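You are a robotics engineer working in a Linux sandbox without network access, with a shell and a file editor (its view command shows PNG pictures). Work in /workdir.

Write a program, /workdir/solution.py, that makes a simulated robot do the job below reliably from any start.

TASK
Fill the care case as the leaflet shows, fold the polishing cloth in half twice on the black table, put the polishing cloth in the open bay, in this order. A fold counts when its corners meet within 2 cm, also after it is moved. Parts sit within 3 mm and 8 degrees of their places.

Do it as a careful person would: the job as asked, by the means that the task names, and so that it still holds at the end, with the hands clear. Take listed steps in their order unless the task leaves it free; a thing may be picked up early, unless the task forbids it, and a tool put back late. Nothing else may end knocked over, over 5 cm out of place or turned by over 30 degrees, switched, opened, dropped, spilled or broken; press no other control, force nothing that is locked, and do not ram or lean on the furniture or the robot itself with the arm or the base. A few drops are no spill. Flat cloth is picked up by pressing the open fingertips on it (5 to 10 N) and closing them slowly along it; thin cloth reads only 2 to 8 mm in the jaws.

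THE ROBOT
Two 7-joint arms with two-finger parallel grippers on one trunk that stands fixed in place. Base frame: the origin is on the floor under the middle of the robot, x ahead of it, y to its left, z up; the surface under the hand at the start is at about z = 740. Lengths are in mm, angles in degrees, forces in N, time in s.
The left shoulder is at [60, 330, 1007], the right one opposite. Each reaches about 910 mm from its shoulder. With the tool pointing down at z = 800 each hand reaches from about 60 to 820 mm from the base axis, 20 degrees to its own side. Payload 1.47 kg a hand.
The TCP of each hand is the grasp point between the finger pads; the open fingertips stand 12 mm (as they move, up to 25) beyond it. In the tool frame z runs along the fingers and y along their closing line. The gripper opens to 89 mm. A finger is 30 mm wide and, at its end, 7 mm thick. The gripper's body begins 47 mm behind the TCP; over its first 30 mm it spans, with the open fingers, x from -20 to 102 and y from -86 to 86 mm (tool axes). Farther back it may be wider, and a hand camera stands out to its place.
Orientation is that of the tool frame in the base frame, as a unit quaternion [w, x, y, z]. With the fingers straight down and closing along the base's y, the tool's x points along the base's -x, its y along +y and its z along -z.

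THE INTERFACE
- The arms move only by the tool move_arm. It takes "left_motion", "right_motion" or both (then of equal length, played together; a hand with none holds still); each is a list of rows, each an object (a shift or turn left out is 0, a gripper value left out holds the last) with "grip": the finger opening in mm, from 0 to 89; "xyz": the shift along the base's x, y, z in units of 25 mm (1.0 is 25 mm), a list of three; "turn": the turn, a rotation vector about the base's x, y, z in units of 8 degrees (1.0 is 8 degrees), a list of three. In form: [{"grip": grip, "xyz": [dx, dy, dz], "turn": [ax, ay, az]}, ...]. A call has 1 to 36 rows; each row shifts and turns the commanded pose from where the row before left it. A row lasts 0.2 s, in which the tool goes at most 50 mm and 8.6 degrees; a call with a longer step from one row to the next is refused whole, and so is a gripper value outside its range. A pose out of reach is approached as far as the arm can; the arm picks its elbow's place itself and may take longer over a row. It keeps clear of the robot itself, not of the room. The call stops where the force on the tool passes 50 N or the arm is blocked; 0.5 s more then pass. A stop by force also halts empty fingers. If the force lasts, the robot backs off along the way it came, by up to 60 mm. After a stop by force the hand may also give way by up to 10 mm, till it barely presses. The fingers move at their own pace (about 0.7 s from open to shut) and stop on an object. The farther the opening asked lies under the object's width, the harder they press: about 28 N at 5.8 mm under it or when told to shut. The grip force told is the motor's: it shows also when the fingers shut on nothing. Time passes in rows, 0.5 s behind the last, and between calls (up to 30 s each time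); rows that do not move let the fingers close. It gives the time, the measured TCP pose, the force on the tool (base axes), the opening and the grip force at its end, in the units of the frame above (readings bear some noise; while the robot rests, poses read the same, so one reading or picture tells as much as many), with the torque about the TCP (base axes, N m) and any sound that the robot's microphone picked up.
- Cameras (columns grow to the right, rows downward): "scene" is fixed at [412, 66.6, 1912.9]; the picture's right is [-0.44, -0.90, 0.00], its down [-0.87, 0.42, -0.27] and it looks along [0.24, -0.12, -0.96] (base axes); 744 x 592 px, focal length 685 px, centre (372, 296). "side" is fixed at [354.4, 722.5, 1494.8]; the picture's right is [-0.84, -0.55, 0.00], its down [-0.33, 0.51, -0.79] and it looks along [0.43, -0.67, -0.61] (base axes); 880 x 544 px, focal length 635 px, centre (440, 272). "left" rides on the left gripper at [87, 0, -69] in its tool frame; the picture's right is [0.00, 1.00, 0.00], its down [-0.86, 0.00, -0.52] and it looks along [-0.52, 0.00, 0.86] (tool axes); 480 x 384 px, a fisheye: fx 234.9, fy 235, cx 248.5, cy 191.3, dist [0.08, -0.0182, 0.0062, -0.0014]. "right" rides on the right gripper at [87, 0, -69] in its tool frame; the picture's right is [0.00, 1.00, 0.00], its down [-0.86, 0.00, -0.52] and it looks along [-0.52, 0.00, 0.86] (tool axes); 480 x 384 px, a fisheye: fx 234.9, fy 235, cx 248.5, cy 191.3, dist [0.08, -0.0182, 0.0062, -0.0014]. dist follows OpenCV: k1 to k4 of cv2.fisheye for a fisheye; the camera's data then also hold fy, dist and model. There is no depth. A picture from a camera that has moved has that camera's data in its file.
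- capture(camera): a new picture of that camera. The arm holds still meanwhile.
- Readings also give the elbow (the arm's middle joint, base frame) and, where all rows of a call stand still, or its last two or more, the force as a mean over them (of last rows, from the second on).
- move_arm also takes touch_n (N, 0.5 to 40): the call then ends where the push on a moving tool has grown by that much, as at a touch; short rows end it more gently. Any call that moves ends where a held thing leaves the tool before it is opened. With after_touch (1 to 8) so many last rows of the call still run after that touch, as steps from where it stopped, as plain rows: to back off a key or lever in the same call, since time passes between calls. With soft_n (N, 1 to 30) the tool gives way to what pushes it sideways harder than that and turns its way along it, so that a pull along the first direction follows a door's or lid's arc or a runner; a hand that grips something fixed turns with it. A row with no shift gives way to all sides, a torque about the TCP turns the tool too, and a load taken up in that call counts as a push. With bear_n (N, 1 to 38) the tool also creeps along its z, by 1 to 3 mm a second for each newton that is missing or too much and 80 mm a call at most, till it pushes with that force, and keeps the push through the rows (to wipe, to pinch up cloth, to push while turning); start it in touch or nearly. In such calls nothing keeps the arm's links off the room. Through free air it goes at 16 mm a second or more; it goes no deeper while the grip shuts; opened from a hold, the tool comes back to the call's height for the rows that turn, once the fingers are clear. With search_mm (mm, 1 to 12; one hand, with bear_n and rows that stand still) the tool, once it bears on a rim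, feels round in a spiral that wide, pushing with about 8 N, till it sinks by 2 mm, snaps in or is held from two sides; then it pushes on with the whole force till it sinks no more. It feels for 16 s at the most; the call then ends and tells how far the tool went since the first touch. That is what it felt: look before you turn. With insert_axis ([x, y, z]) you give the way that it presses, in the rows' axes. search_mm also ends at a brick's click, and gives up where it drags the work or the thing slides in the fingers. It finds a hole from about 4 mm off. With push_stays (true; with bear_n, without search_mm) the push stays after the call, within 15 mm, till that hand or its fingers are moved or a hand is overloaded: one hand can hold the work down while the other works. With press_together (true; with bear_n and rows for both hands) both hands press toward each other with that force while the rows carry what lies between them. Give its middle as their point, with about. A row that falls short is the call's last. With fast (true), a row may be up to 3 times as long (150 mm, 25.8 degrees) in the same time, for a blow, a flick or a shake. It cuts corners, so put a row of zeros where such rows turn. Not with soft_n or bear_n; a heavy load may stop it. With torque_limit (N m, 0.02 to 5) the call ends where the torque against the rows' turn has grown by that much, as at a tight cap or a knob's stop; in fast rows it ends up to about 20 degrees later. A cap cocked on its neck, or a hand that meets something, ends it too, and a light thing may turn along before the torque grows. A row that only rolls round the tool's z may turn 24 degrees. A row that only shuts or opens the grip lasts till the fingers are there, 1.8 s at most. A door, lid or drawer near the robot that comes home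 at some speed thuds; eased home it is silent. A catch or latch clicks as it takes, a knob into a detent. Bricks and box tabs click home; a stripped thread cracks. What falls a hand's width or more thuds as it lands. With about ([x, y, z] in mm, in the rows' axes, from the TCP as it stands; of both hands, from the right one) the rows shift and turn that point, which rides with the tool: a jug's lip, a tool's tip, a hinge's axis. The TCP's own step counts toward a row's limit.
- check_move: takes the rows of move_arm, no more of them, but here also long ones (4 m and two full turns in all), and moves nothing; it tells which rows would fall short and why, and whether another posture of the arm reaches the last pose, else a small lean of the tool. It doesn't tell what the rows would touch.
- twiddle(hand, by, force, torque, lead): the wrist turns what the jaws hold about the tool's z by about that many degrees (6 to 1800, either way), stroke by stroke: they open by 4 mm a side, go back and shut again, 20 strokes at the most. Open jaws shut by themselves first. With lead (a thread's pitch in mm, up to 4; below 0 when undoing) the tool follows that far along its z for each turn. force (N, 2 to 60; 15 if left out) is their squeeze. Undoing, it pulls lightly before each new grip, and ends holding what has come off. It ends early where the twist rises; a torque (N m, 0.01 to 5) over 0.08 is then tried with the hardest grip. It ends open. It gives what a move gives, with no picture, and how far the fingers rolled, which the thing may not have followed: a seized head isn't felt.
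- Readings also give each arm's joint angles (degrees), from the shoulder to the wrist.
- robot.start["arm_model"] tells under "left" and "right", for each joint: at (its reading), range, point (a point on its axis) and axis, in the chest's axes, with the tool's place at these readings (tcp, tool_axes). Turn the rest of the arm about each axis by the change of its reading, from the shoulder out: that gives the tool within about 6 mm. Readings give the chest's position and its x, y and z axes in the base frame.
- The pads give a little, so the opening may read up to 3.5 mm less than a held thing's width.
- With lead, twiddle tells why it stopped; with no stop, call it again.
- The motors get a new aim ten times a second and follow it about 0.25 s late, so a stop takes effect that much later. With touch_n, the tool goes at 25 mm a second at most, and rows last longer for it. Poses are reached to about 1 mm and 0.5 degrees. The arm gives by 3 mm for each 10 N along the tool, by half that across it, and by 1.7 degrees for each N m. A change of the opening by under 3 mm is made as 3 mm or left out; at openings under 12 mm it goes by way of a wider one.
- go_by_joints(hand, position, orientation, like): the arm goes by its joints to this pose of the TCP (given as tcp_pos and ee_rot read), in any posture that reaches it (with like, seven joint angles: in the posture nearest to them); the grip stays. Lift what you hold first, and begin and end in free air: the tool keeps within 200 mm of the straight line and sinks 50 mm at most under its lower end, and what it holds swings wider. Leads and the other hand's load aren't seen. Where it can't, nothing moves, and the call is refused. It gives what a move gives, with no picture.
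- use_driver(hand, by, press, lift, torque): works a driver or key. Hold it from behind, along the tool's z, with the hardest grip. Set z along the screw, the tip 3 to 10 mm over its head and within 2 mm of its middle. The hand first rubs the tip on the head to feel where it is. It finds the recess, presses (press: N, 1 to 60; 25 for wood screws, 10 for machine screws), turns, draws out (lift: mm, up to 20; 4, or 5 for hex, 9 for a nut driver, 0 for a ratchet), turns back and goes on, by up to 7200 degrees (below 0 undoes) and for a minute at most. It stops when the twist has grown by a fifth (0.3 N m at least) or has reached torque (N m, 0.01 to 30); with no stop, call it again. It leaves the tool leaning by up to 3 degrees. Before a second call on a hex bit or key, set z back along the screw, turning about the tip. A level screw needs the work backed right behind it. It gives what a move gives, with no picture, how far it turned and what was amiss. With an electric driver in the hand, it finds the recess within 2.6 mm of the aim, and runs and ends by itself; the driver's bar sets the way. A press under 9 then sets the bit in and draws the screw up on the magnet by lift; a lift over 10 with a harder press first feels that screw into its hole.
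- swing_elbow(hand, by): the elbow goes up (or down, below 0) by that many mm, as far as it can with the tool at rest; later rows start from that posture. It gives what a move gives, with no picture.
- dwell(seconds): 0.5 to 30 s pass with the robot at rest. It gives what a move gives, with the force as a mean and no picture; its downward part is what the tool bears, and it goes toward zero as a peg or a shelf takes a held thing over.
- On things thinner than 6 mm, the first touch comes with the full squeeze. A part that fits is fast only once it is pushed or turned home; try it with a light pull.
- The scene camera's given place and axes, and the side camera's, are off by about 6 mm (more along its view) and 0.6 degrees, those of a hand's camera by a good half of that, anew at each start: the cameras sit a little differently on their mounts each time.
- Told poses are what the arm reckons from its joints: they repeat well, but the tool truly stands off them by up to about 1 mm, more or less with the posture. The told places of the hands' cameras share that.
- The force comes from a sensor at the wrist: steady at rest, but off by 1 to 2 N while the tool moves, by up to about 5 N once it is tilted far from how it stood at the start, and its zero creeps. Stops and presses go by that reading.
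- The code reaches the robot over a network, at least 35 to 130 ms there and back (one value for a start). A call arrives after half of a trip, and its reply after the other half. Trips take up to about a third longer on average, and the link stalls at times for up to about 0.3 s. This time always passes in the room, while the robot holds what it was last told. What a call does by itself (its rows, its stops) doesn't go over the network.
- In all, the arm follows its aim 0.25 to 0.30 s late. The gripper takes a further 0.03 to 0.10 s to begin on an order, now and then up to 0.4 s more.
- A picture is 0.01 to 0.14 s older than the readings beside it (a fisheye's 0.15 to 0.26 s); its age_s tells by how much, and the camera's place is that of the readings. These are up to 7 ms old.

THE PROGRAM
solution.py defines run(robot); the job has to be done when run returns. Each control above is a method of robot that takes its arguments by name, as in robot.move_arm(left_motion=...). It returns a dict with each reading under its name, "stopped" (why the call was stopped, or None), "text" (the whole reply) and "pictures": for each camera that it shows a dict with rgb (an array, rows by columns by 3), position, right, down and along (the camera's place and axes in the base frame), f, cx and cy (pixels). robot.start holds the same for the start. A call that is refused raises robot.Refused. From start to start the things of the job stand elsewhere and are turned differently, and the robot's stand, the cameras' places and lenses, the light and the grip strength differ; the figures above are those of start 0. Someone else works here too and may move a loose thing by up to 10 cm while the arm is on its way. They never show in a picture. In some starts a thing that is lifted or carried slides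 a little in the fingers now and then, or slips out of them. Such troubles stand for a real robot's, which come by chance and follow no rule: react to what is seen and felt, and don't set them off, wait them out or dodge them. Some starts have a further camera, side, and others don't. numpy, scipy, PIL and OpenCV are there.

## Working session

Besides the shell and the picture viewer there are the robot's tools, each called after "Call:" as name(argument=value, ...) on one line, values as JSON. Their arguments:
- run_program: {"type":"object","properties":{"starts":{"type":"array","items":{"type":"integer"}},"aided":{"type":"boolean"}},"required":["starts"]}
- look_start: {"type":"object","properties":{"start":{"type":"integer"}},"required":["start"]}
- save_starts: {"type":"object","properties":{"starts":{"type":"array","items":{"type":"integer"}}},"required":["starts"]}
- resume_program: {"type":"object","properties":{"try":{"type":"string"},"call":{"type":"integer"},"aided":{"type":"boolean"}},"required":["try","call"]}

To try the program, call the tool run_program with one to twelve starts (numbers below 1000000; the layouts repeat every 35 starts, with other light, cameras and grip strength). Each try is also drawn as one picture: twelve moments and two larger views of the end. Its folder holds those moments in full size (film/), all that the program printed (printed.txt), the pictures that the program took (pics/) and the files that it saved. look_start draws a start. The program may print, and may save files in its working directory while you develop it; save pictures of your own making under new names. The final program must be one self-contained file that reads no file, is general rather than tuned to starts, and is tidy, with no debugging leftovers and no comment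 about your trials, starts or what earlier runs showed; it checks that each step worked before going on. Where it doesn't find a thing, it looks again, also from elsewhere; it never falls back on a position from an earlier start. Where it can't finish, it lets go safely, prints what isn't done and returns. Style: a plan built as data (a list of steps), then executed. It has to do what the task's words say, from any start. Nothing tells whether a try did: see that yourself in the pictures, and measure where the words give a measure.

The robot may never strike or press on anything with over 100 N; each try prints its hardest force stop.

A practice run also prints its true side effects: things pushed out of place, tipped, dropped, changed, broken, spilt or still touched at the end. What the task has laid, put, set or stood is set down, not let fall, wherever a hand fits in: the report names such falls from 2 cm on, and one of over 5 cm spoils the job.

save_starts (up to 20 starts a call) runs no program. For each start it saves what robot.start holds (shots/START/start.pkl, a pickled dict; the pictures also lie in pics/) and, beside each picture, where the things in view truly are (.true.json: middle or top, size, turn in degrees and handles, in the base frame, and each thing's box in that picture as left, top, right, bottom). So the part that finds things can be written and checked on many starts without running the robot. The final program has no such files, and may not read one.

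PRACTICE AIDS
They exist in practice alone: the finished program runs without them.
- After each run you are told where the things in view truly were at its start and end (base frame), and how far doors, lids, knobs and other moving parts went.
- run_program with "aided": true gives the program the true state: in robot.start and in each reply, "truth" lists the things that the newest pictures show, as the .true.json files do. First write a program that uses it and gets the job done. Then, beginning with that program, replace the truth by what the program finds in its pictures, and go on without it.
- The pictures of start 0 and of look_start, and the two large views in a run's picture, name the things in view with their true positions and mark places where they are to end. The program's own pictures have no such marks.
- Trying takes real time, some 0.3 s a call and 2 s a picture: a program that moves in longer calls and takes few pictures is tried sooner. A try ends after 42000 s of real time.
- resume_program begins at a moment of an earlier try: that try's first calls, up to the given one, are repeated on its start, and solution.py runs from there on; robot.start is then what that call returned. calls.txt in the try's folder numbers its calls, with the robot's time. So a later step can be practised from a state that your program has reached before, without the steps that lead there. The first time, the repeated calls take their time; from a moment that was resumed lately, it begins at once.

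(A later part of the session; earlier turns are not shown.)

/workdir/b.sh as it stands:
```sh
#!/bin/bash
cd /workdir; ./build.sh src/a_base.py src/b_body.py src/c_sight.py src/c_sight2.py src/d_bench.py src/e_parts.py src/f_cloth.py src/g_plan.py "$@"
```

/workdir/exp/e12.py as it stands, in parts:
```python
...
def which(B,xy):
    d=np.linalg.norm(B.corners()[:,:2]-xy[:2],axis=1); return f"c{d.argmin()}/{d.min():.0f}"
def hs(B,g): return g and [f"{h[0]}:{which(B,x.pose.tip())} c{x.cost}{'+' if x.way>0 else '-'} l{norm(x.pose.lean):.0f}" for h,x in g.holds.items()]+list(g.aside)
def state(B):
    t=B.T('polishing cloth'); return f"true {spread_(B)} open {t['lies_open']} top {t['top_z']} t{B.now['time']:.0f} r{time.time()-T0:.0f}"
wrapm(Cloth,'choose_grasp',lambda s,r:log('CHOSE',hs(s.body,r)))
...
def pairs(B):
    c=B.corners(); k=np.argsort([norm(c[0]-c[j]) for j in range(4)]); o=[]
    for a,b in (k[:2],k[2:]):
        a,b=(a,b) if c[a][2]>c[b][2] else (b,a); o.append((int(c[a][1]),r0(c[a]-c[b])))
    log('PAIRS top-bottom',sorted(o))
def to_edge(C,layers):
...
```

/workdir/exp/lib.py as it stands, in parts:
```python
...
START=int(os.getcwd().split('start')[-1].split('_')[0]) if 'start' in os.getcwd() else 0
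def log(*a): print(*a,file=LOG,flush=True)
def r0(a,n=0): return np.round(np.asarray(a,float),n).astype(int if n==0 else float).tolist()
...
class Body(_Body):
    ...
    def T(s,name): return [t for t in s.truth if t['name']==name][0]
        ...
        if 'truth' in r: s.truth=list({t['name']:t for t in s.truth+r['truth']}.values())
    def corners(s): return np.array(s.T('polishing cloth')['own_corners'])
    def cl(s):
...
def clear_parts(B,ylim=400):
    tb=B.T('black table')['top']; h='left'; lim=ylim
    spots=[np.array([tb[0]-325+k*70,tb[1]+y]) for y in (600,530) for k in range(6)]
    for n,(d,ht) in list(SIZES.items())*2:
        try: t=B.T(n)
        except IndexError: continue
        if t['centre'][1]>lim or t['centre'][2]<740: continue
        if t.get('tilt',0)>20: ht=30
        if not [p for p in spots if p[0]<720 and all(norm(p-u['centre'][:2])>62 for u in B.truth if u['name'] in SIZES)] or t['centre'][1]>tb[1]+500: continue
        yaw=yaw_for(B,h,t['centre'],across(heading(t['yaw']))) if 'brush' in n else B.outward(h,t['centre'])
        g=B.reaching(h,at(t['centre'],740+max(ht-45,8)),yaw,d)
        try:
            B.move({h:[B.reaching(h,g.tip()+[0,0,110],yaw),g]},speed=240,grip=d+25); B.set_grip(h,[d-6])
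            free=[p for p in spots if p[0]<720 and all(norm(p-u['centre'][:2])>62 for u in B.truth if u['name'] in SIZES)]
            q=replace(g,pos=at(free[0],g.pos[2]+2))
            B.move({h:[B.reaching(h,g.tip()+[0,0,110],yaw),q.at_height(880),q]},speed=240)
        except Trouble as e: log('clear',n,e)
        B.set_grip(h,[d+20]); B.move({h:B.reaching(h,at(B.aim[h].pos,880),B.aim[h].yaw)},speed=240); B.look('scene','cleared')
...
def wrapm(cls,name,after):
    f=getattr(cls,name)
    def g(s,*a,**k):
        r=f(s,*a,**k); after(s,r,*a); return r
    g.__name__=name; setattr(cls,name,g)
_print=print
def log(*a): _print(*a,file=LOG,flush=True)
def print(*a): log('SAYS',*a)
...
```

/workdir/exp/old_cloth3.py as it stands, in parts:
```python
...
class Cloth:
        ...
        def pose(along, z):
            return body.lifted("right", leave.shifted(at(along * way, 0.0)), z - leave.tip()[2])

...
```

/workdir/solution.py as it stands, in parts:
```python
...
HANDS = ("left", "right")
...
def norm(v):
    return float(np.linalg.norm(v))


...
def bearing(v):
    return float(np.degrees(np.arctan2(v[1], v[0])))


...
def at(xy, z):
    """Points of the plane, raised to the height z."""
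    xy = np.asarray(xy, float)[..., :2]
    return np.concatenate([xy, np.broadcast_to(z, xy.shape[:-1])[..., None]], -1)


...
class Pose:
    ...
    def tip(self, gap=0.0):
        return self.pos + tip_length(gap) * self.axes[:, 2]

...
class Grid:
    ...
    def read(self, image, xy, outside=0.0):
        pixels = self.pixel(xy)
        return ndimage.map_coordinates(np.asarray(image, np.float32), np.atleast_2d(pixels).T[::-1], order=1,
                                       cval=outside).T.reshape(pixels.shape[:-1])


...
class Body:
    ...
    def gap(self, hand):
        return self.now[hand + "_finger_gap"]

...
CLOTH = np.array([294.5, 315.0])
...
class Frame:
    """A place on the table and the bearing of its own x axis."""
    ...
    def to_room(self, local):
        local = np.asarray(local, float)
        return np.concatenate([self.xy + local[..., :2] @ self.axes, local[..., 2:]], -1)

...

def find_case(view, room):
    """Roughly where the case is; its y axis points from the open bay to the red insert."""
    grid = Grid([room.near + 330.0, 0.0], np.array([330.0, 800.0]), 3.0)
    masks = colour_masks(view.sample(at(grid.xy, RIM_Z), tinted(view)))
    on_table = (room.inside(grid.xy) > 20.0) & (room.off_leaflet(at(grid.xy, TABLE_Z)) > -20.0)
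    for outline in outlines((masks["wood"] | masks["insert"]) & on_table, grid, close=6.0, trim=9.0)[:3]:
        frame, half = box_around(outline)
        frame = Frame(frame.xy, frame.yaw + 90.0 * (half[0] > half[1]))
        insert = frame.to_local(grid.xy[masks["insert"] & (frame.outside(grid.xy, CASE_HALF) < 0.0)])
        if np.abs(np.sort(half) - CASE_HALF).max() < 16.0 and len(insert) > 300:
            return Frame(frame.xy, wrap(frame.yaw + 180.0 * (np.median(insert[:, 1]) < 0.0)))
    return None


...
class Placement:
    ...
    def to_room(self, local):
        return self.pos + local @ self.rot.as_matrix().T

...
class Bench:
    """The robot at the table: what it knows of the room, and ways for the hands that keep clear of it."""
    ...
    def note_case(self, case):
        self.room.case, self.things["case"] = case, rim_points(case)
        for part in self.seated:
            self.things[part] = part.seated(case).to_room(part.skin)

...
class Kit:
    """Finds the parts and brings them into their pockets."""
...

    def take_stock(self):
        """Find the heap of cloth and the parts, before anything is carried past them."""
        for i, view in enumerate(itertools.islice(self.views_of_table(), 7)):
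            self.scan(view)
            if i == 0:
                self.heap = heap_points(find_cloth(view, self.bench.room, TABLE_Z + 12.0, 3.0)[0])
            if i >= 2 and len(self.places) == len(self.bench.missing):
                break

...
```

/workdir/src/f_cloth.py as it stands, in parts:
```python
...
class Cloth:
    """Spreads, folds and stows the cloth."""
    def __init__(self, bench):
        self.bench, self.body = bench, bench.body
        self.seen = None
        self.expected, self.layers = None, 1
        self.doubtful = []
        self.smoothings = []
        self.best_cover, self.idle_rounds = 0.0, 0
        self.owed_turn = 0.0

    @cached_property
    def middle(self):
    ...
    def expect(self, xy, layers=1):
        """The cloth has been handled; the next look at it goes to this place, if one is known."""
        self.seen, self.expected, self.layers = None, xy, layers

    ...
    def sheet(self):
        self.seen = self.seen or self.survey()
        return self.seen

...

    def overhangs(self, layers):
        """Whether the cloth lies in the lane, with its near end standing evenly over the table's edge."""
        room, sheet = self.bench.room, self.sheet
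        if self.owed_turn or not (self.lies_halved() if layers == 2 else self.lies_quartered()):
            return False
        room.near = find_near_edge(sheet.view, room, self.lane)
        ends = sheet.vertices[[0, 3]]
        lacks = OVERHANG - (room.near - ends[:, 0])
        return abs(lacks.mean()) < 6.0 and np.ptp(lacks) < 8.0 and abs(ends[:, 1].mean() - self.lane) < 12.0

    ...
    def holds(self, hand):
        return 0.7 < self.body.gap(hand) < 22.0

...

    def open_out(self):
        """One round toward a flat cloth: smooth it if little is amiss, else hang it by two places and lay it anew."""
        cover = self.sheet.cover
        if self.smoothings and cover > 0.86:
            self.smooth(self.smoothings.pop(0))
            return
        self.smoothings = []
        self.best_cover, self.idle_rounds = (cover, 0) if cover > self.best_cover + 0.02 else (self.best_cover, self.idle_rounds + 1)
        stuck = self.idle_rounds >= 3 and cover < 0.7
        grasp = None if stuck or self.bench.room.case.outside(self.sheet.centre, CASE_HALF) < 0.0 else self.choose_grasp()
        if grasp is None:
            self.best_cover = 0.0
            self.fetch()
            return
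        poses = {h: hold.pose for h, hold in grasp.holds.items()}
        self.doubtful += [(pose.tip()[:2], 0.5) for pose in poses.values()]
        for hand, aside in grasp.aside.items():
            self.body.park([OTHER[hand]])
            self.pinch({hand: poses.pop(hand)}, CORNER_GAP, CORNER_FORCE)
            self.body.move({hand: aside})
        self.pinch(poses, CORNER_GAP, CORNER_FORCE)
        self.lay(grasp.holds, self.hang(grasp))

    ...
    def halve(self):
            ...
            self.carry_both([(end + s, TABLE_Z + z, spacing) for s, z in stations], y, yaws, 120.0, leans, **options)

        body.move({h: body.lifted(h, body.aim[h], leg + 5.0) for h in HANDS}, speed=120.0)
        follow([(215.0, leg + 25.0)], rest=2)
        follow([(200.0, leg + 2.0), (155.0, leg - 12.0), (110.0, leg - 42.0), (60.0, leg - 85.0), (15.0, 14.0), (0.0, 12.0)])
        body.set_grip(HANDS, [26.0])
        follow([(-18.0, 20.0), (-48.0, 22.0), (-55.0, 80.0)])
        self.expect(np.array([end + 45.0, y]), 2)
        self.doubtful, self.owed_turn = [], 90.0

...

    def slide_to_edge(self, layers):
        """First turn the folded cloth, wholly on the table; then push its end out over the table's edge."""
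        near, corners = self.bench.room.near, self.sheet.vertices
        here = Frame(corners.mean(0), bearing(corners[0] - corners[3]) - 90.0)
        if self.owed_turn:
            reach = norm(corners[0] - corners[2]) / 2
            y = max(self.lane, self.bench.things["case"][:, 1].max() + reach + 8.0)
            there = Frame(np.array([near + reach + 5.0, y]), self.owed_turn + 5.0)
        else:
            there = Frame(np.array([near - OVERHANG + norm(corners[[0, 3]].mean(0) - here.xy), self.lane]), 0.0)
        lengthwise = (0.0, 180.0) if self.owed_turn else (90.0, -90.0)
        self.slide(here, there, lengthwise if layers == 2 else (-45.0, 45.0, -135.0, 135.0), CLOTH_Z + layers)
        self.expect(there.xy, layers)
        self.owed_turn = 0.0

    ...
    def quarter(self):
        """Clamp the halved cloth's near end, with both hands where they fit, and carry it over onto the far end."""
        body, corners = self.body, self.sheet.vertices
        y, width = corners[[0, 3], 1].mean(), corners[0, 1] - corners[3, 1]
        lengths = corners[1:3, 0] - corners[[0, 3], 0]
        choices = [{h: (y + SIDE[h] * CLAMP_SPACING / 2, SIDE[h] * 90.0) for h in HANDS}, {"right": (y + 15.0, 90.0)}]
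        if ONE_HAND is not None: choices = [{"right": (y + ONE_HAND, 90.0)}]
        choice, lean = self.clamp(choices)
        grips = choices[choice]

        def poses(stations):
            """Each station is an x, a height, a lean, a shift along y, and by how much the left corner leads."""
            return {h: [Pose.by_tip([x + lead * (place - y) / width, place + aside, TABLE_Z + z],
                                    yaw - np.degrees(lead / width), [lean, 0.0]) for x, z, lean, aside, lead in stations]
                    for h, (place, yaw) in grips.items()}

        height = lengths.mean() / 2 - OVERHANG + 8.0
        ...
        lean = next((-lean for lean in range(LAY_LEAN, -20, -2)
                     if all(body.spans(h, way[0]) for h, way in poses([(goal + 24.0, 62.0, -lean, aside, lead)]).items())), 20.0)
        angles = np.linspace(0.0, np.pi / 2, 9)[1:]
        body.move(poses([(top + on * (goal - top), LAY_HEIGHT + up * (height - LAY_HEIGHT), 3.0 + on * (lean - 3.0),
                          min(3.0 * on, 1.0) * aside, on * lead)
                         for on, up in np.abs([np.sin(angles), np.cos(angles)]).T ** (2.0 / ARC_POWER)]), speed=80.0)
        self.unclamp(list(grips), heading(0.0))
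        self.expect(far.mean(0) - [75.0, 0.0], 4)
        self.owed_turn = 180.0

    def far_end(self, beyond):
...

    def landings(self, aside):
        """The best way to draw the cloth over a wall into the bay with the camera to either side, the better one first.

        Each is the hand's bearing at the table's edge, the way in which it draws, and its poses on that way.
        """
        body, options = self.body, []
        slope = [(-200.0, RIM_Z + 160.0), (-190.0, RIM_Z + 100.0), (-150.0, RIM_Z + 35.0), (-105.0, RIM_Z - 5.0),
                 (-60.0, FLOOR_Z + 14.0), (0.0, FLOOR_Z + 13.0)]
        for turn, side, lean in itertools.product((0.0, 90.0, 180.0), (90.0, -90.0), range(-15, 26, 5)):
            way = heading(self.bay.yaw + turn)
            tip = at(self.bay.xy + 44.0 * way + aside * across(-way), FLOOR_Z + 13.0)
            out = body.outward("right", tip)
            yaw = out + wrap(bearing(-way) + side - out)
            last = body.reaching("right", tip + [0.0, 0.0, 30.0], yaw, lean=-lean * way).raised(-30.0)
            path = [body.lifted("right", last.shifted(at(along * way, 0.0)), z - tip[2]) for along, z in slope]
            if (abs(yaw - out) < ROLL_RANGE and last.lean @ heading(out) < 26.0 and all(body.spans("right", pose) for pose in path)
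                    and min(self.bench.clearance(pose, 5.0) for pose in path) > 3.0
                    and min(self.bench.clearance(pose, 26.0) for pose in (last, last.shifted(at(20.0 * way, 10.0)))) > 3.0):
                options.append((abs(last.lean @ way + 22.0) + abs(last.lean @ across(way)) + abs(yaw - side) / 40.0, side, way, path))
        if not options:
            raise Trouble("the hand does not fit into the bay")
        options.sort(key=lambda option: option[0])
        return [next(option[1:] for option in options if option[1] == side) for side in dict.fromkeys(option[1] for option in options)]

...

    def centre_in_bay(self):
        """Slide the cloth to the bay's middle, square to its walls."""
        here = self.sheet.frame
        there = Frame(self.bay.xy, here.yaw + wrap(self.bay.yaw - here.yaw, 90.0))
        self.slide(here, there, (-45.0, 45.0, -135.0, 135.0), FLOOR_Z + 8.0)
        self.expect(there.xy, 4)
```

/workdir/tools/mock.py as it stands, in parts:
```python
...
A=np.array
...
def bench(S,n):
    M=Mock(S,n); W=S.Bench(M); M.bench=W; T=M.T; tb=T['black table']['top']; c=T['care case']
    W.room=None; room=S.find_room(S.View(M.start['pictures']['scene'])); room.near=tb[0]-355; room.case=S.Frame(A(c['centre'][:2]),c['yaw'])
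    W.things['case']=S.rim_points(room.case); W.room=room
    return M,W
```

```bash
cd /workdir && python3 - <<'EOF'
p='src/f_cloth.py'; s=open(p).read()
def rep(a,b,n=1):
    global s
    assert s.count(a)==n,(a,s.count(a)); s=s.replace(a,b)
rep('''        self.owed_turn = 0.0

    @cached''','''        self.corners_near = False

    @cached''')
rep('''        self.doubtful, self.owed_turn = [], 90.0''','''        self.doubtful = []''')
rep('''    def overhangs(self, layers):''','''    def owed_turn(self, layers):
        """The turn that brings an end of the halved cloth, or the four corners of the folded one, toward the robot."""
        if layers == 2:
            return 90.0 * (self.sheet.sides[1] > self.sheet.sides[0])
        return 0.0 if self.corners_near else 180.0

    def overhangs(self, layers):''')
rep('if self.owed_turn or not','if self.owed_turn(layers) or not')
rep('''        near, corners = self.bench.room.near, self.sheet.vertices
        here''','''        near, corners, turn = self.bench.room.near, self.sheet.vertices, self.owed_turn(layers)
        here''')
rep('        if self.owed_turn:\n','        if turn:\n')
rep('self.owed_turn + 5.0','turn + 5.0')
rep('if self.owed_turn else (90.0','if turn else (90.0')
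rep('''        self.expect(there.xy, layers)
        self.owed_turn = 0.0''','''        self.expect(there.xy, layers)
        self.corners_near = layers == 4''')
rep('''        self.owed_turn = 180.0
''','')
rep('''        choice, lean = self.clamp(choices)
''','''        self.corners_near = False
        choice, lean = self.clamp(choices)
''')
open(p,'w').write(s)
EOF
grep -n "owed_turn\|corners_near" src/f_cloth.py; cat exp/p2.py
cat > exp/e13.py <<'EOF'
def spread_(B):
    c=B.corners(); return r0([norm(c[i]-c[j]) for i,j in ((0,1),(1,2),(2,3),(3,0),(0,2),(1,3))])
def which(B,xy):
    d=np.linalg.norm(B.corners()[:,:2]-xy[:2],axis=1); return f"c{d.argmin()}/{d.min():.0f}"
def hs(B,g): return g and [f"{h[0]}:{which(B,x.pose.tip())} c{x.cost}{'+' if x.way>0 else '-'} l{norm(x.pose.lean):.0f}" for h,x in g.holds.items()]+list(g.aside)
def state(B):
    t=B.T('polishing cloth'); return f"true {spread_(B)} open {t['lies_open']} top {t['top_z']} t{B.now['time']:.0f} r{time.time()-T0:.0f}"
def rel(B,tag):
    c=B.corners(); log(tag,'rel',r0(c-c.mean(0)),'max',max(spread_(B)))
def pairs(B):
    c=B.corners(); k=np.argsort([norm(c[0]-c[j]) for j in range(4)]); o=[]
    for a,b in (k[:2],k[2:]):
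        a,b=(a,b) if c[a][2]>c[b][2] else (b,a); o.append((int(c[a][1]),r0(c[a]-c[b])))
    log('PAIRS top-bottom',sorted(o))
def safe(f):
    def h(*a):
        try: f(*a)
        except Exception as e: log('  LOGERR',repr(e))
    return h
def W(cls,name,f): wrapm(cls,name,safe(f))
def seen(s,r):
    log('SEEN',r0(r.sides),round(r.cover,2),state(s.body))
    if s.layers==2: pairs(s.body)
    if s.layers==4: rel(s.body,'Q')
W(Cloth,'choose_grasp',lambda s,r:log('CHOSE',hs(s.body,r)))
W(Cloth,'pinch',lambda s,r,p,*a:log('  PINCH',r0(a,1),[s.body.gap(h) for h in p]))
W(Cloth,'hang',lambda s,r,t:log('HANG',round(r),[s.body.gap(h) for h in HANDS]))
W(Cloth,'smooth',lambda s,r,t:log('SMOOTH',t))
W(Cloth,'fetch',lambda s,r:log('FETCH'))
W(Cloth,'clamp',lambda s,r,c:log('CLAMP',r,{h:(r0(v),s.body.gap(h)) for h,v in c[r[0]].items()},r0(s.body.corners()-[s.bench.room.near,s.lane,740])))
W(Cloth,'far_end',lambda s,r,*a:log('FAR',r0(r,1),r0(s.body.corners(),1),r0(s.body.aim['right'].tip())))
W(Cloth,'landings',lambda s,r,*a:log('LANDINGS',[(a,r0(bearing(b)-s.bay.yaw),r0(c[-1].yaw),r0(c[-1].lean)) for a,b,c in r]))
W(Cloth,'slide_to_edge',lambda s,r,*a:log('SLID',a))
W(Cloth,'survey',seen)
W(Bench,'find_case',lambda s,r:log('CASE',r0(s.room.case.xy-s.body.T('care case')['centre'][:2],1),'near',round(s.room.near,1),s.body.T('black table')['top'][0]-355))
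_attempt=attempt
class Timeout(BaseException): pass
def attempt(action,name,*rem):
    fn=getattr(getattr(action,'func',action),'__name__','')
    if time.time()-T0>LIMIT and fn in('advance','open_out','halve','slide_to_edge'): raise Timeout
    def a():
        try: return action()
        except Trouble: raise
        except Exception: log('BUG',traceback.format_exc()); raise
    r=_attempt(a,name,*rem)
    if fn in('advance','halve','quarter','stow','centre_in_bay','take_stock'): log('DID',name,f't{BB.now["time"]:.0f} r{time.time()-T0:.0f}')
    if fn in('overhangs',) and r: log('OVERHANGS',r0(CC.sheet.vertices-[CC.bench.room.near,CC.lane]),'near',round(CC.bench.room.near,1))
    return r
_cinit=Cloth.__init__
def cinit(s,bench):
    global CC,BB
    _cinit(s,bench); CC=s; BB=bench.body
Cloth.__init__=cinit
_oo=Cloth.open_out
def open_out(s):
    if not hasattr(s,'told'): s.told=log('MIDDLE',r0(s.middle),'lane',r0(s.lane),'bay',r0(s.bay.xy),r0(s.bay.yaw))
    _oo(s)
Cloth.open_out=open_out
_run2=run
def run(robot):
    try: _run2(robot)
    except Timeout: log('TIME')
EOF
cat > exp/v23.py <<'EOF'
LIMIT=6000
ONE_HAND={0:15.0,21:0.0,17:25.0,13:15.0}.get(START)
EOF
cat > tools/dry.py <<'EOF'
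# dry run of a built solution.py (with exp/lib.py exp/e13.py) on the mock, cloth steps only
from mock import *
import types, tempfile, itertools
for n in map(int,sys.argv[1:]):
    d=tempfile.mkdtemp()+f'/x_start{n}'; os.makedirs(d+'/pics'); os.chdir(d)
    for c in ('scene','left','right','side'): open(f'pics/0_{c}.png','w')
    S=types.ModuleType('S'); sys.modules['S']=S; exec(compile(open('/workdir/solution.py').read(),'src/sol','exec'),S.__dict__)
    def rect(c,h,yaw): return S.Frame(A(c,float),yaw).to_room(A([[-1,1],[1,1],[1,-1],[-1,-1]])*h)
    M,W0=bench(S,n); M.start['truth']=list(M.T.values())
    def fc(s):
        s.room=W0.room; s.things=W0.things; M.bench=s; s.seated=list(S.PARTS); s.note_case(s.room.case)
    S.Bench.find_case=fc; S.Bench.check_case=lambda s:None; S.Kit.take_stock=lambda s:s.places.update(a=1)
    c=A(M.T['polishing cloth']['own_corners'])[:,:2]; m=A(M.T['polishing cloth']['centre'][:2])
    M.poly=A([c[2],c[2]+[-60,60],m+[30,130],m+[-40,130],c[3]+[55,55],c[3],c[3]+[70,-70],c[2]+[-60,-60]])
    def shape(poly,cs): M.poly=poly; M.T['polishing cloth']['own_corners']=S.at(cs,742).tolist(); M.T['polishing cloth']['centre']=[*poly.mean(0),742]
    def after(name,f):
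        g=getattr(S.Cloth,name)
        def h(s,*a):
            r=g(s,*a); f(s,*a); return r
        h.__name__=name; setattr(S.Cloth,name,h)
    def flat(s,*a): p=rect(s.middle,S.CLOTH/2,2); shape(p,p)
    def halve(s): p=rect(s.middle,S.CLOTH/[4,2]-1.5,2); shape(p,p[[1,1,2,2]])
    def slide(s,layers):
        q=layers==4; p=rect(s.expected,S.CLOTH[::-1]/[4 if q else 2,4]-1.5,0 if s.expected[0]<W0.room.near+(80 if q else 150) else 3); shape(p,p[[1,1,1,1]] if q else p[[1,1,0,0]])
    def clamp(s,ch):
        if s.sheet.cover>.4: p=M.poly-[np.clip(M.poly[1,0]-600,6,99)+8,0]; shape(p,p[[1,1,0,0]])
    def quarter(s): p=rect(s.expected,S.CLOTH[::-1]/4-1.5,2); shape(p,p[[1,1,1,1]])
    def bay(s,*a): p=rect(s.bay.xy+[int(os.environ.get('OFF',0)),0],S.CLOTH/4,s.bay.yaw); shape(p,p[[1,1,1,1]])
    def centre(s,*a): p=rect(s.bay.xy,S.CLOTH/4,s.bay.yaw); shape(p,p[[1,1,1,1]])
    def fetch(s): p=rect(s.middle,A([100,100]),20); shape(p,p)
    for k,f in dict(lay=flat,halve=halve,slide_to_edge=slide,clamp=clamp,quarter=quarter,stow=bay,fetch=fetch,centre_in_bay=centre).items(): after(k,f)
    S.run(M)
    L=[l for l in open('log.txt') if not l.startswith(('  [','  pic'))]
    if os.environ.get('TAIL'): print(''.join(L)[-int(os.environ['TAIL']):])
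    print(n,list(dict.fromkeys(l.strip()[:90] for l in L if l.startswith(('SAYS','BUG','ERROR','MIDDLE','LANDINGS'))))[:6],{f'{a}@{b}':v for (a,b),v in M.warn.items() if b not in('profile','away')},flush=True)
EOF
./b.sh exp/lib.py exp/e13.py exp/v23.py && cd tools && TAIL=3500 OFF=35 python3 dry.py 0
```

```text
50:        self.corners_near = False
117:    def owed_turn(self, layers):
121:        return 0.0 if self.corners_near else 180.0
126:        if self.owed_turn(layers) or not (self.lies_halved() if layers == 2 else self.lies_quartered()):
434:        near, corners, turn = self.bench.room.near, self.sheet.vertices, self.owed_turn(layers)
445:        self.corners_near = layers == 4
495:        self.corners_near = False
UPSET={40:0,41:1,44:2,47:3}
_carry=Kit.carry; _done=set()
def carry(K,t):
    part=t.grip.part; i=PARTS.index(part); B=K.body
    _carry(K,t)
    if START in UPSET and part not in _done and t.into_case and (i+UPSET[START])%2==0:
        _done.add(part); room=K.bench.room
        kind=['table','bay','cloth'][(i//2+UPSET[START])%3]
        xy={'table':t.pick.pose.pos[:2],'bay':room.case.to_room([0.,BAY_Y]),'cloth':K.heap[:,:2].mean(0)}[kind]
        out=B.outward('right',xy)
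        P=Pose(at(xy,900.),out,heading(out)*10)
        B.move({'right':[B.lifted('right',B.aim['right'],900-B.aim['right'].pos[2]),P]},speed=150)
        P=Pose(at(xy,800.+25*(kind=='cloth')+15*(kind=='bay')),out,heading(out+90)*(38+t.grip.pitch*0))
        B.move({'right':P},speed=100); B.set_grip('right',[89.]); log('DROP',part.name,kind)
        raise Trouble('dropped')
Kit.carry=carry
SEEN [169, 216, 84, 188] 0.29 true [110, 154, 219, 88, 249, 67] open 0.24 top 798.0 t11 r1
MIDDLE [625, 33] lane 0 bay [781, -339] 158
CHOSE ['l:c0/69 c0.0+ l0', 'r:c2/85 c0.0+ l12']
  PINCH [44.0, 7.0] [2.5, 2.5]
HANG 257 [2.5, 2.5]
SEEN [295, 317, 296, 316] 1.01 true [294, 315, 294, 315, 431, 431] open 0.24 top 798.0 t48 r2
  PINCH [44.0, 10.0] [2.5, 2.5]
DID fold the cloth t69 r2
SEEN [144, 313, 143, 314] 0.49 true [0, 312, 0, 312, 312, 312] open 0.24 top 798.0 t79 r2
PAIRS top-bottom [(-120, [0, 0, 0]), (191, [0, 0, 0])]
SLID (2,)
SEEN [311, 144, 313, 146] 0.49 true [0, 312, 0, 312, 312, 312] open 0.24 top 798.0 t95 r3
PAIRS top-bottom [(63, [0, 0, 0]), (80, [0, 0, 0])]
SLID (2,)
SEEN [312, 146, 312, 143] 0.49 true [0, 312, 0, 312, 312, 312] open 0.24 top 798.0 t108 r3
PAIRS top-bottom [(72, [0, 0, 0]), (72, [0, 0, 0])]
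OVERHANGS [[-20, 73], [292, 73], [292, -73], [-20, -73]] near 445.0
OVERHANGS [[-20, 73], [292, 73], [292, -73], [-20, -73]] near 445.0
CLAMP (0, 32.0) {'right': ([15, 90], 2.5)} [[292, 72, 2], [292, 72, 2], [-20, 72, 2], [-20, 72, 2]]
FAR [[630.0, 72.5], [630.0, -72.8]] [[629.7, 72.1, 742.0], [629.7, 72.1, 742.0], [317.7, 72.1, 742.0], [317.7, 72.1, 742.0]] [475, 15, 883]
DID fold the cloth again t129 r3
SEEN [153, 143, 153, 144] 0.24 true [0, 0, 0, 0, 0, 0] open 0.24 top 798.0 t133 r3
Q rel [[0, 0, 0], [0, 0, 0], [0, 0, 0], [0, 0, 0]] max 0
SLID (4,)
SEEN [152, 143, 153, 143] 0.24 true [0, 0, 0, 0, 0, 0] open 0.24 top 798.0 t152 r4
Q rel [[0, 0, 0], [0, 0, 0], [0, 0, 0], [0, 0, 0]] max 0
SLID (4,)
SEEN [151, 143, 152, 142] 0.24 true [0, 0, 0, 0, 0, 0] open 0.24 top 798.0 t166 r4
Q rel [[0, 0, 0], [0, 0, 0], [0, 0, 0], [0, 0, 0]] max 0
OVERHANGS [[-20, 71], [133, 72], [132, -72], [-20, -71]] near 445.0
OVERHANGS [[-20, 71], [133, 72], [132, -72], [-20, -71]] near 445.0
LANDINGS [(-90.0, 0, -112, [19, -7]), (90.0, 0, 68, [19, -7])]
CLAMP (0, 32.0) {'right': ([-36, -90], 2.5)} [[133, 72, 2], [133, 72, 2], [133, 72, 2], [133, 72, 2]]
DID put the cloth in the bay t193 r6
SEEN [142, 153, 143, 152] 0.23 true [0, 0, 0, 0, 0, 0] open 0.24 top 798.0 t199 r6
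Q rel [[0, 0, 0], [0, 0, 0], [0, 0, 0], [0, 0, 0]] max 0
SAYS All done.

0 ['MIDDLE [625, 33] lane 0 bay [781, -339] 158', 'LANDINGS [(-90.0, 0, -112, [19, -7]), (90.0, 0, 68, [19, -7])]', 'SAYS All done.'] {}
```

```bash
cd /workdir/tools && (OFF=45 python3 dry.py $(seq 0 17) > /tmp/d1.txt 2>&1 & OFF=45 python3 dry.py $(seq 18 34) > /tmp/d2.txt 2>&1; wait); cat /tmp/d1.txt /tmp/d2.txt | cut -c1-330
```

```text
0 ['MIDDLE [625, 33] lane 0 bay [781, -339] 158', 'LANDINGS [(-90.0, 0, -112, [19, -7]), (90.0, 0, 68, [19, -7])]', 'SAYS All done.'] {}
1 ['MIDDLE [575, 94] lane 0 bay [726, -275] 107', 'LANDINGS [(90.0, 0, 17, [6, -19]), (-90.0, -270, -73, [14, 4])]', 'SAYS All done.'] {'left roll@park': 174, 'close@hang': 1, 'close@clamp': 1, 'close@quarter': 1, 'close@unclamp': 1, 'close@park': 1}
2 ['MIDDLE [625, 28] lane 0 bay [771, -344] 110', 'LANDINGS [(90.0, 0, 20, [7, -19]), (-90.0, -270, -70, [14, 5])]', 'SAYS All done.'] {'close@hang': 1, 'close@clamp': 1, 'close@quarter': 1, 'close@unclamp': 1}
3 ['MIDDLE [475, 221] lane 143 bay [521, -245] -2', 'LANDINGS [(90.0, 180, 88, [20, -1]), (-90.0, 180, -92, [20, -1])]', 'SAYS All done.'] {'left roll@park': 175, 'close@clamp': 1, 'left stretch@clamp': 185, 'left stretch@quarter': 179, 'close@quarter': 1, 'close@unclamp': 1, 'close@park': 1}
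4 ['MIDDLE [475, 20] lane 0 bay [602, -447] 54', 'LANDINGS [(-90.0, -180, -36, [12, 16]), (90.0, 0, -36, [-12, -16])]', 'SAYS All done.'] {'close@clamp': 1, 'close@quarter': 1, 'close@unclamp': 1, 'close@park': 1}
5 ['MIDDLE [475, 119] lane 0 bay [613, -266] 137', 'LANDINGS [(90.0, 0, 47, [15, -14]), (-90.0, 0, -133, [15, -14])]', 'SAYS All done.'] {'close@quarter': 1, 'close@unclamp': 1, 'close@park': 1}
6 ['MIDDLE [525, 20] lane 0 bay [543, -383] -163', 'LANDINGS [(-90.0, 0, -73, [19, 6]), (90.0, 0, 107, [19, 6])]', 'SAYS All done.'] {'right roll@park': 176, 'close@quarter': 1, 'close@unclamp': 1, 'close@park': 1}
7 ['MIDDLE [575, 37] lane 0 bay [697, -315] -173', 'LANDINGS [(90.0, 0, 97, [20, 2]), (-90.0, 0, -83, [20, 2])]', 'SAYS All done.'] {'close@quarter': 1, 'close@unclamp': 1, 'close@park': 1}
8 ['MIDDLE [575, 154] lane 21 bay [693, -331] 19', 'LANDINGS [(-90.0, -180, -71, [19, 7]), (90.0, -180, 109, [19, 7])]', 'SAYS All done.'] {'close@quarter': 1, 'close@unclamp': 1, 'close@park': 1}
9 ['MIDDLE [625, 177] lane 94 bay [679, -289] 2', 'LANDINGS [(90.0, -180, 92, [20, 1]), (-90.0, -180, -88, [20, 1])]', 'SAYS All done.'] {'close@hang': 1, 'close@clamp': 1, 'close@quarter': 1, 'left stretch@quarter': 197, 'close@unclamp': 1, 'close@park': 1}
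10 ['MIDDLE [625, 180] lane 37 bay [736, -299] 40', 'LANDINGS [(90.0, -180, 130, [15, 13]), (-90.0, -180, -50, [15, 13])]', 'SAYS All done.'] {'close@quarter': 1, 'close@unclamp': 1, 'close@park': 1}
11 ['MIDDLE [475, 20] lane 0 bay [592, -529] 49', 'LANDINGS [(-90.0, -180, -41, [13, 15]), (90.0, 0, -41, [-13, -15])]', 'SAYS All done.'] {'close@quarter': 1, 'close@unclamp': 1, 'close@park': 1}
12 ['MIDDLE [525, 20] lane 0 bay [635, -380] 173', 'LANDINGS [(-90.0, 0, -97, [20, -2]), (90.0, 0, 83, [20, -2])]', 'SAYS All done.'] {'close@clamp': 1, 'close@quarter': 1, 'close@unclamp': 1, 'close@park': 1}
13 ['MIDDLE [525, 66] lane 0 bay [591, -319] -139', 'LANDINGS [(90.0, 0, 131, [15, 13]), (-90.0, 0, -49, [15, 13])]', 'SAYS All done.'] {}
14 ['MIDDLE [525, 20] lane 0 bay [505, -386] -73', 'LANDINGS [(90.0, 180, 17, [6, -19]), (-90.0, 0, 17, [-6, 19])]', 'SAYS All done.'] {'close@quarter': 1, 'close@unclamp': 1, 'close@park': 1}
15 ['MIDDLE [625, 36] lane 0 bay [678, -319] -87', 'LANDINGS [(90.0, 180, 3, [1, -20]), (-90.0, 0, 3, [-1, 20])]', 'SAYS All done.'] {'close@hang': 1, 'close@clamp': 1, 'close@quarter': 1, 'close@unclamp': 1}
16 ['MIDDLE [525, 48] lane 0 bay [587, -313] -101', 'LANDINGS [(-90.0, 0, -11, [4, 20]), (90.0, 180, -11, [-4, -20])]', 'SAYS All done.'] {'close@quarter': 1, 'close@unclamp': 1, 'close@park': 1}
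17 ['MIDDLE [575, 174] lane 31 bay [587, -198] -159', 'LANDINGS [(-90.0, 0, -69, [19, 7]), (90.0, 0, 111, [19, 7])]', 'SAYS All done.'] {}
18 ['MIDDLE [525, 163] lane 20 bay [576, -291] -55', 'LANDINGS [(90.0, 180, 35, [11, -16]), (-90.0, 0, 35, [-11, 16])]', 'SAYS All done.'] {'close@quarter': 1, 'close@unclamp': 1, 'close@park': 1}
19 ['MIDDLE [575, 20] lane 0 bay [638, -515] -2', 'LANDINGS [(90.0, 180, 88, [20, -1]), (-90.0, 180, -92, [20, -1])]', 'SAYS All done.'] {'close@clamp': 1, 'close@quarter': 1, 'close@unclamp': 1, 'close@park': 1}
20 ['MIDDLE [475, 75] lane 0 bay [643, -277] -173', 'LANDINGS [(90.0, 0, 97, [20, 2]), (-90.0, 0, -83, [20, 2])]', 'SAYS All done.'] {'close@clamp': 1, 'close@quarter': 1, 'close@unclamp': 1, 'close@park': 1}
21 ['MIDDLE [525, 20] lane 0 bay [717, -584] 53', 'LANDINGS [(-90.0, -180, -37, [15, 15]), (90.0, 90, 53, [12, -9])]', 'SAYS All done.'] {}
22 ['MIDDLE [475, 59] lane 0 bay [584, -316] 113', 'LANDINGS [(90.0, 0, 23, [8, -18]), (-90.0, -180, 23, [-8, 18])]', 'SAYS All done.'] {'right roll@park': 173, 'close@clamp': 1, 'close@quarter': 1, 'close@unclamp': 1, 'close@park': 1}
23 ['MIDDLE [575, 135] lane 0 bay [686, -251] 134', 'LANDINGS [(90.0, 0, 44, [14, -14]), (-90.0, 0, -136, [14, -14])]', 'SAYS All done.'] {'close@quarter': 1, 'close@unclamp': 1, 'close@park': 1}
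24 ['MIDDLE [475, 83] lane 0 bay [546, -388] 5', 'LANDINGS [(-90.0, -180, -85, [20, 2]), (90.0, -180, 95, [20, 2])]', 'SAYS All done.'] {'left roll@park': 171, 'close@clamp': 1, 'close@quarter': 1, 'close@unclamp': 1, 'close@park': 1}
25 ['MIDDLE [575, 155] lane 12 bay [567, -216] -160', 'LANDINGS [(90.0, 0, 110, [19, 7]), (-90.0, 0, -70, [19, 7])]', 'SAYS All done.'] {'close@quarter': 1, 'close@unclamp': 1, 'close@park': 1}
26 ['MIDDLE [575, 21] lane 0 bay [615, -357] -116', 'LANDINGS [(-90.0, 0, -26, [9, 18]), (90.0, 180, -26, [-9, -18])]', 'SAYS All done.'] {'close@clamp': 1, 'close@quarter': 1, 'close@unclamp': 1, 'close@park': 1}
27 ['MIDDLE [575, 142] lane 60 bay [657, -334] -9', 'LANDINGS [(-90.0, 180, -99, [20, -3]), (90.0, 180, 81, [20, -3])]', 'SAYS All done.'] {'left stretch@quarter': 200, 'close@quarter': 1, 'close@unclamp': 1, 'close@park': 1}
28 ['MIDDLE [525, 108] lane 0 bay [516, -280] -78', 'LANDINGS [(90.0, 180, 12, [4, -20]), (-90.0, 0, 12, [-4, 20])]', 'SAYS All done.'] {'right roll@park': 172, 'close@quarter': 1, 'close@unclamp': 1, 'close@park': 1}
29 ['MIDDLE [435, 20] lane 115 bay [396, -371] -103', 'LANDINGS [(-90.0, 0, -13, [4, 19]), (90.0, 180, -13, [-4, -19])]', 'SAYS All done.'] {'left stretch@clamp': 195, 'close@clamp': 1, 'left stretch@quarter': 181, 'close@quarter': 1, 'close@unclamp': 1, 'close@park': 1}
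30 ['MIDDLE [525, 21] lane 0 bay [596, -465] 21', 'LANDINGS [(90.0, -180, 111, [19, 7]), (-90.0, -180, -69, [19, 7])]', 'SAYS All done.'] {'right roll@park': 177, 'close@quarter': 1, 'close@unclamp': 1, 'close@park': 1}
31 ['MIDDLE [575, 39] lane 0 bay [660, -339] 153', 'LANDINGS [(90.0, 0, 63, [18, -9]), (-90.0, 0, -117, [18, -9])]', 'SAYS All done.'] {'close@clamp': 1, 'close@quarter': 1, 'close@unclamp': 1, 'close@park': 1}
32 ['MIDDLE [575, 26] lane 0 bay [718, -443] 47', 'LANDINGS [(-90.0, -180, -43, [14, 15]), (90.0, 90, 47, [11, -10])]', 'SAYS All done.'] {'close@clamp': 1, 'close@quarter': 1, 'close@unclamp': 1, 'close@park': 1}
33 ['MIDDLE [525, 66] lane 0 bay [598, -283] -175', 'LANDINGS [(90.0, 0, 95, [20, 2]), (-90.0, 0, -85, [20, 2])]', 'SAYS All done.'] {'close@clamp': 1, 'close@quarter': 1, 'close@unclamp': 1, 'close@park': 1}
34 ['MIDDLE [625, 59] lane 0 bay [691, -323] 146', 'LANDINGS [(-90.0, 0, -124, [17, -11]), (90.0, 0, 56, [17, -11])]', 'SAYS All done.'] {'close@clamp': 1, 'close@quarter': 1, 'close@unclamp': 1}
```

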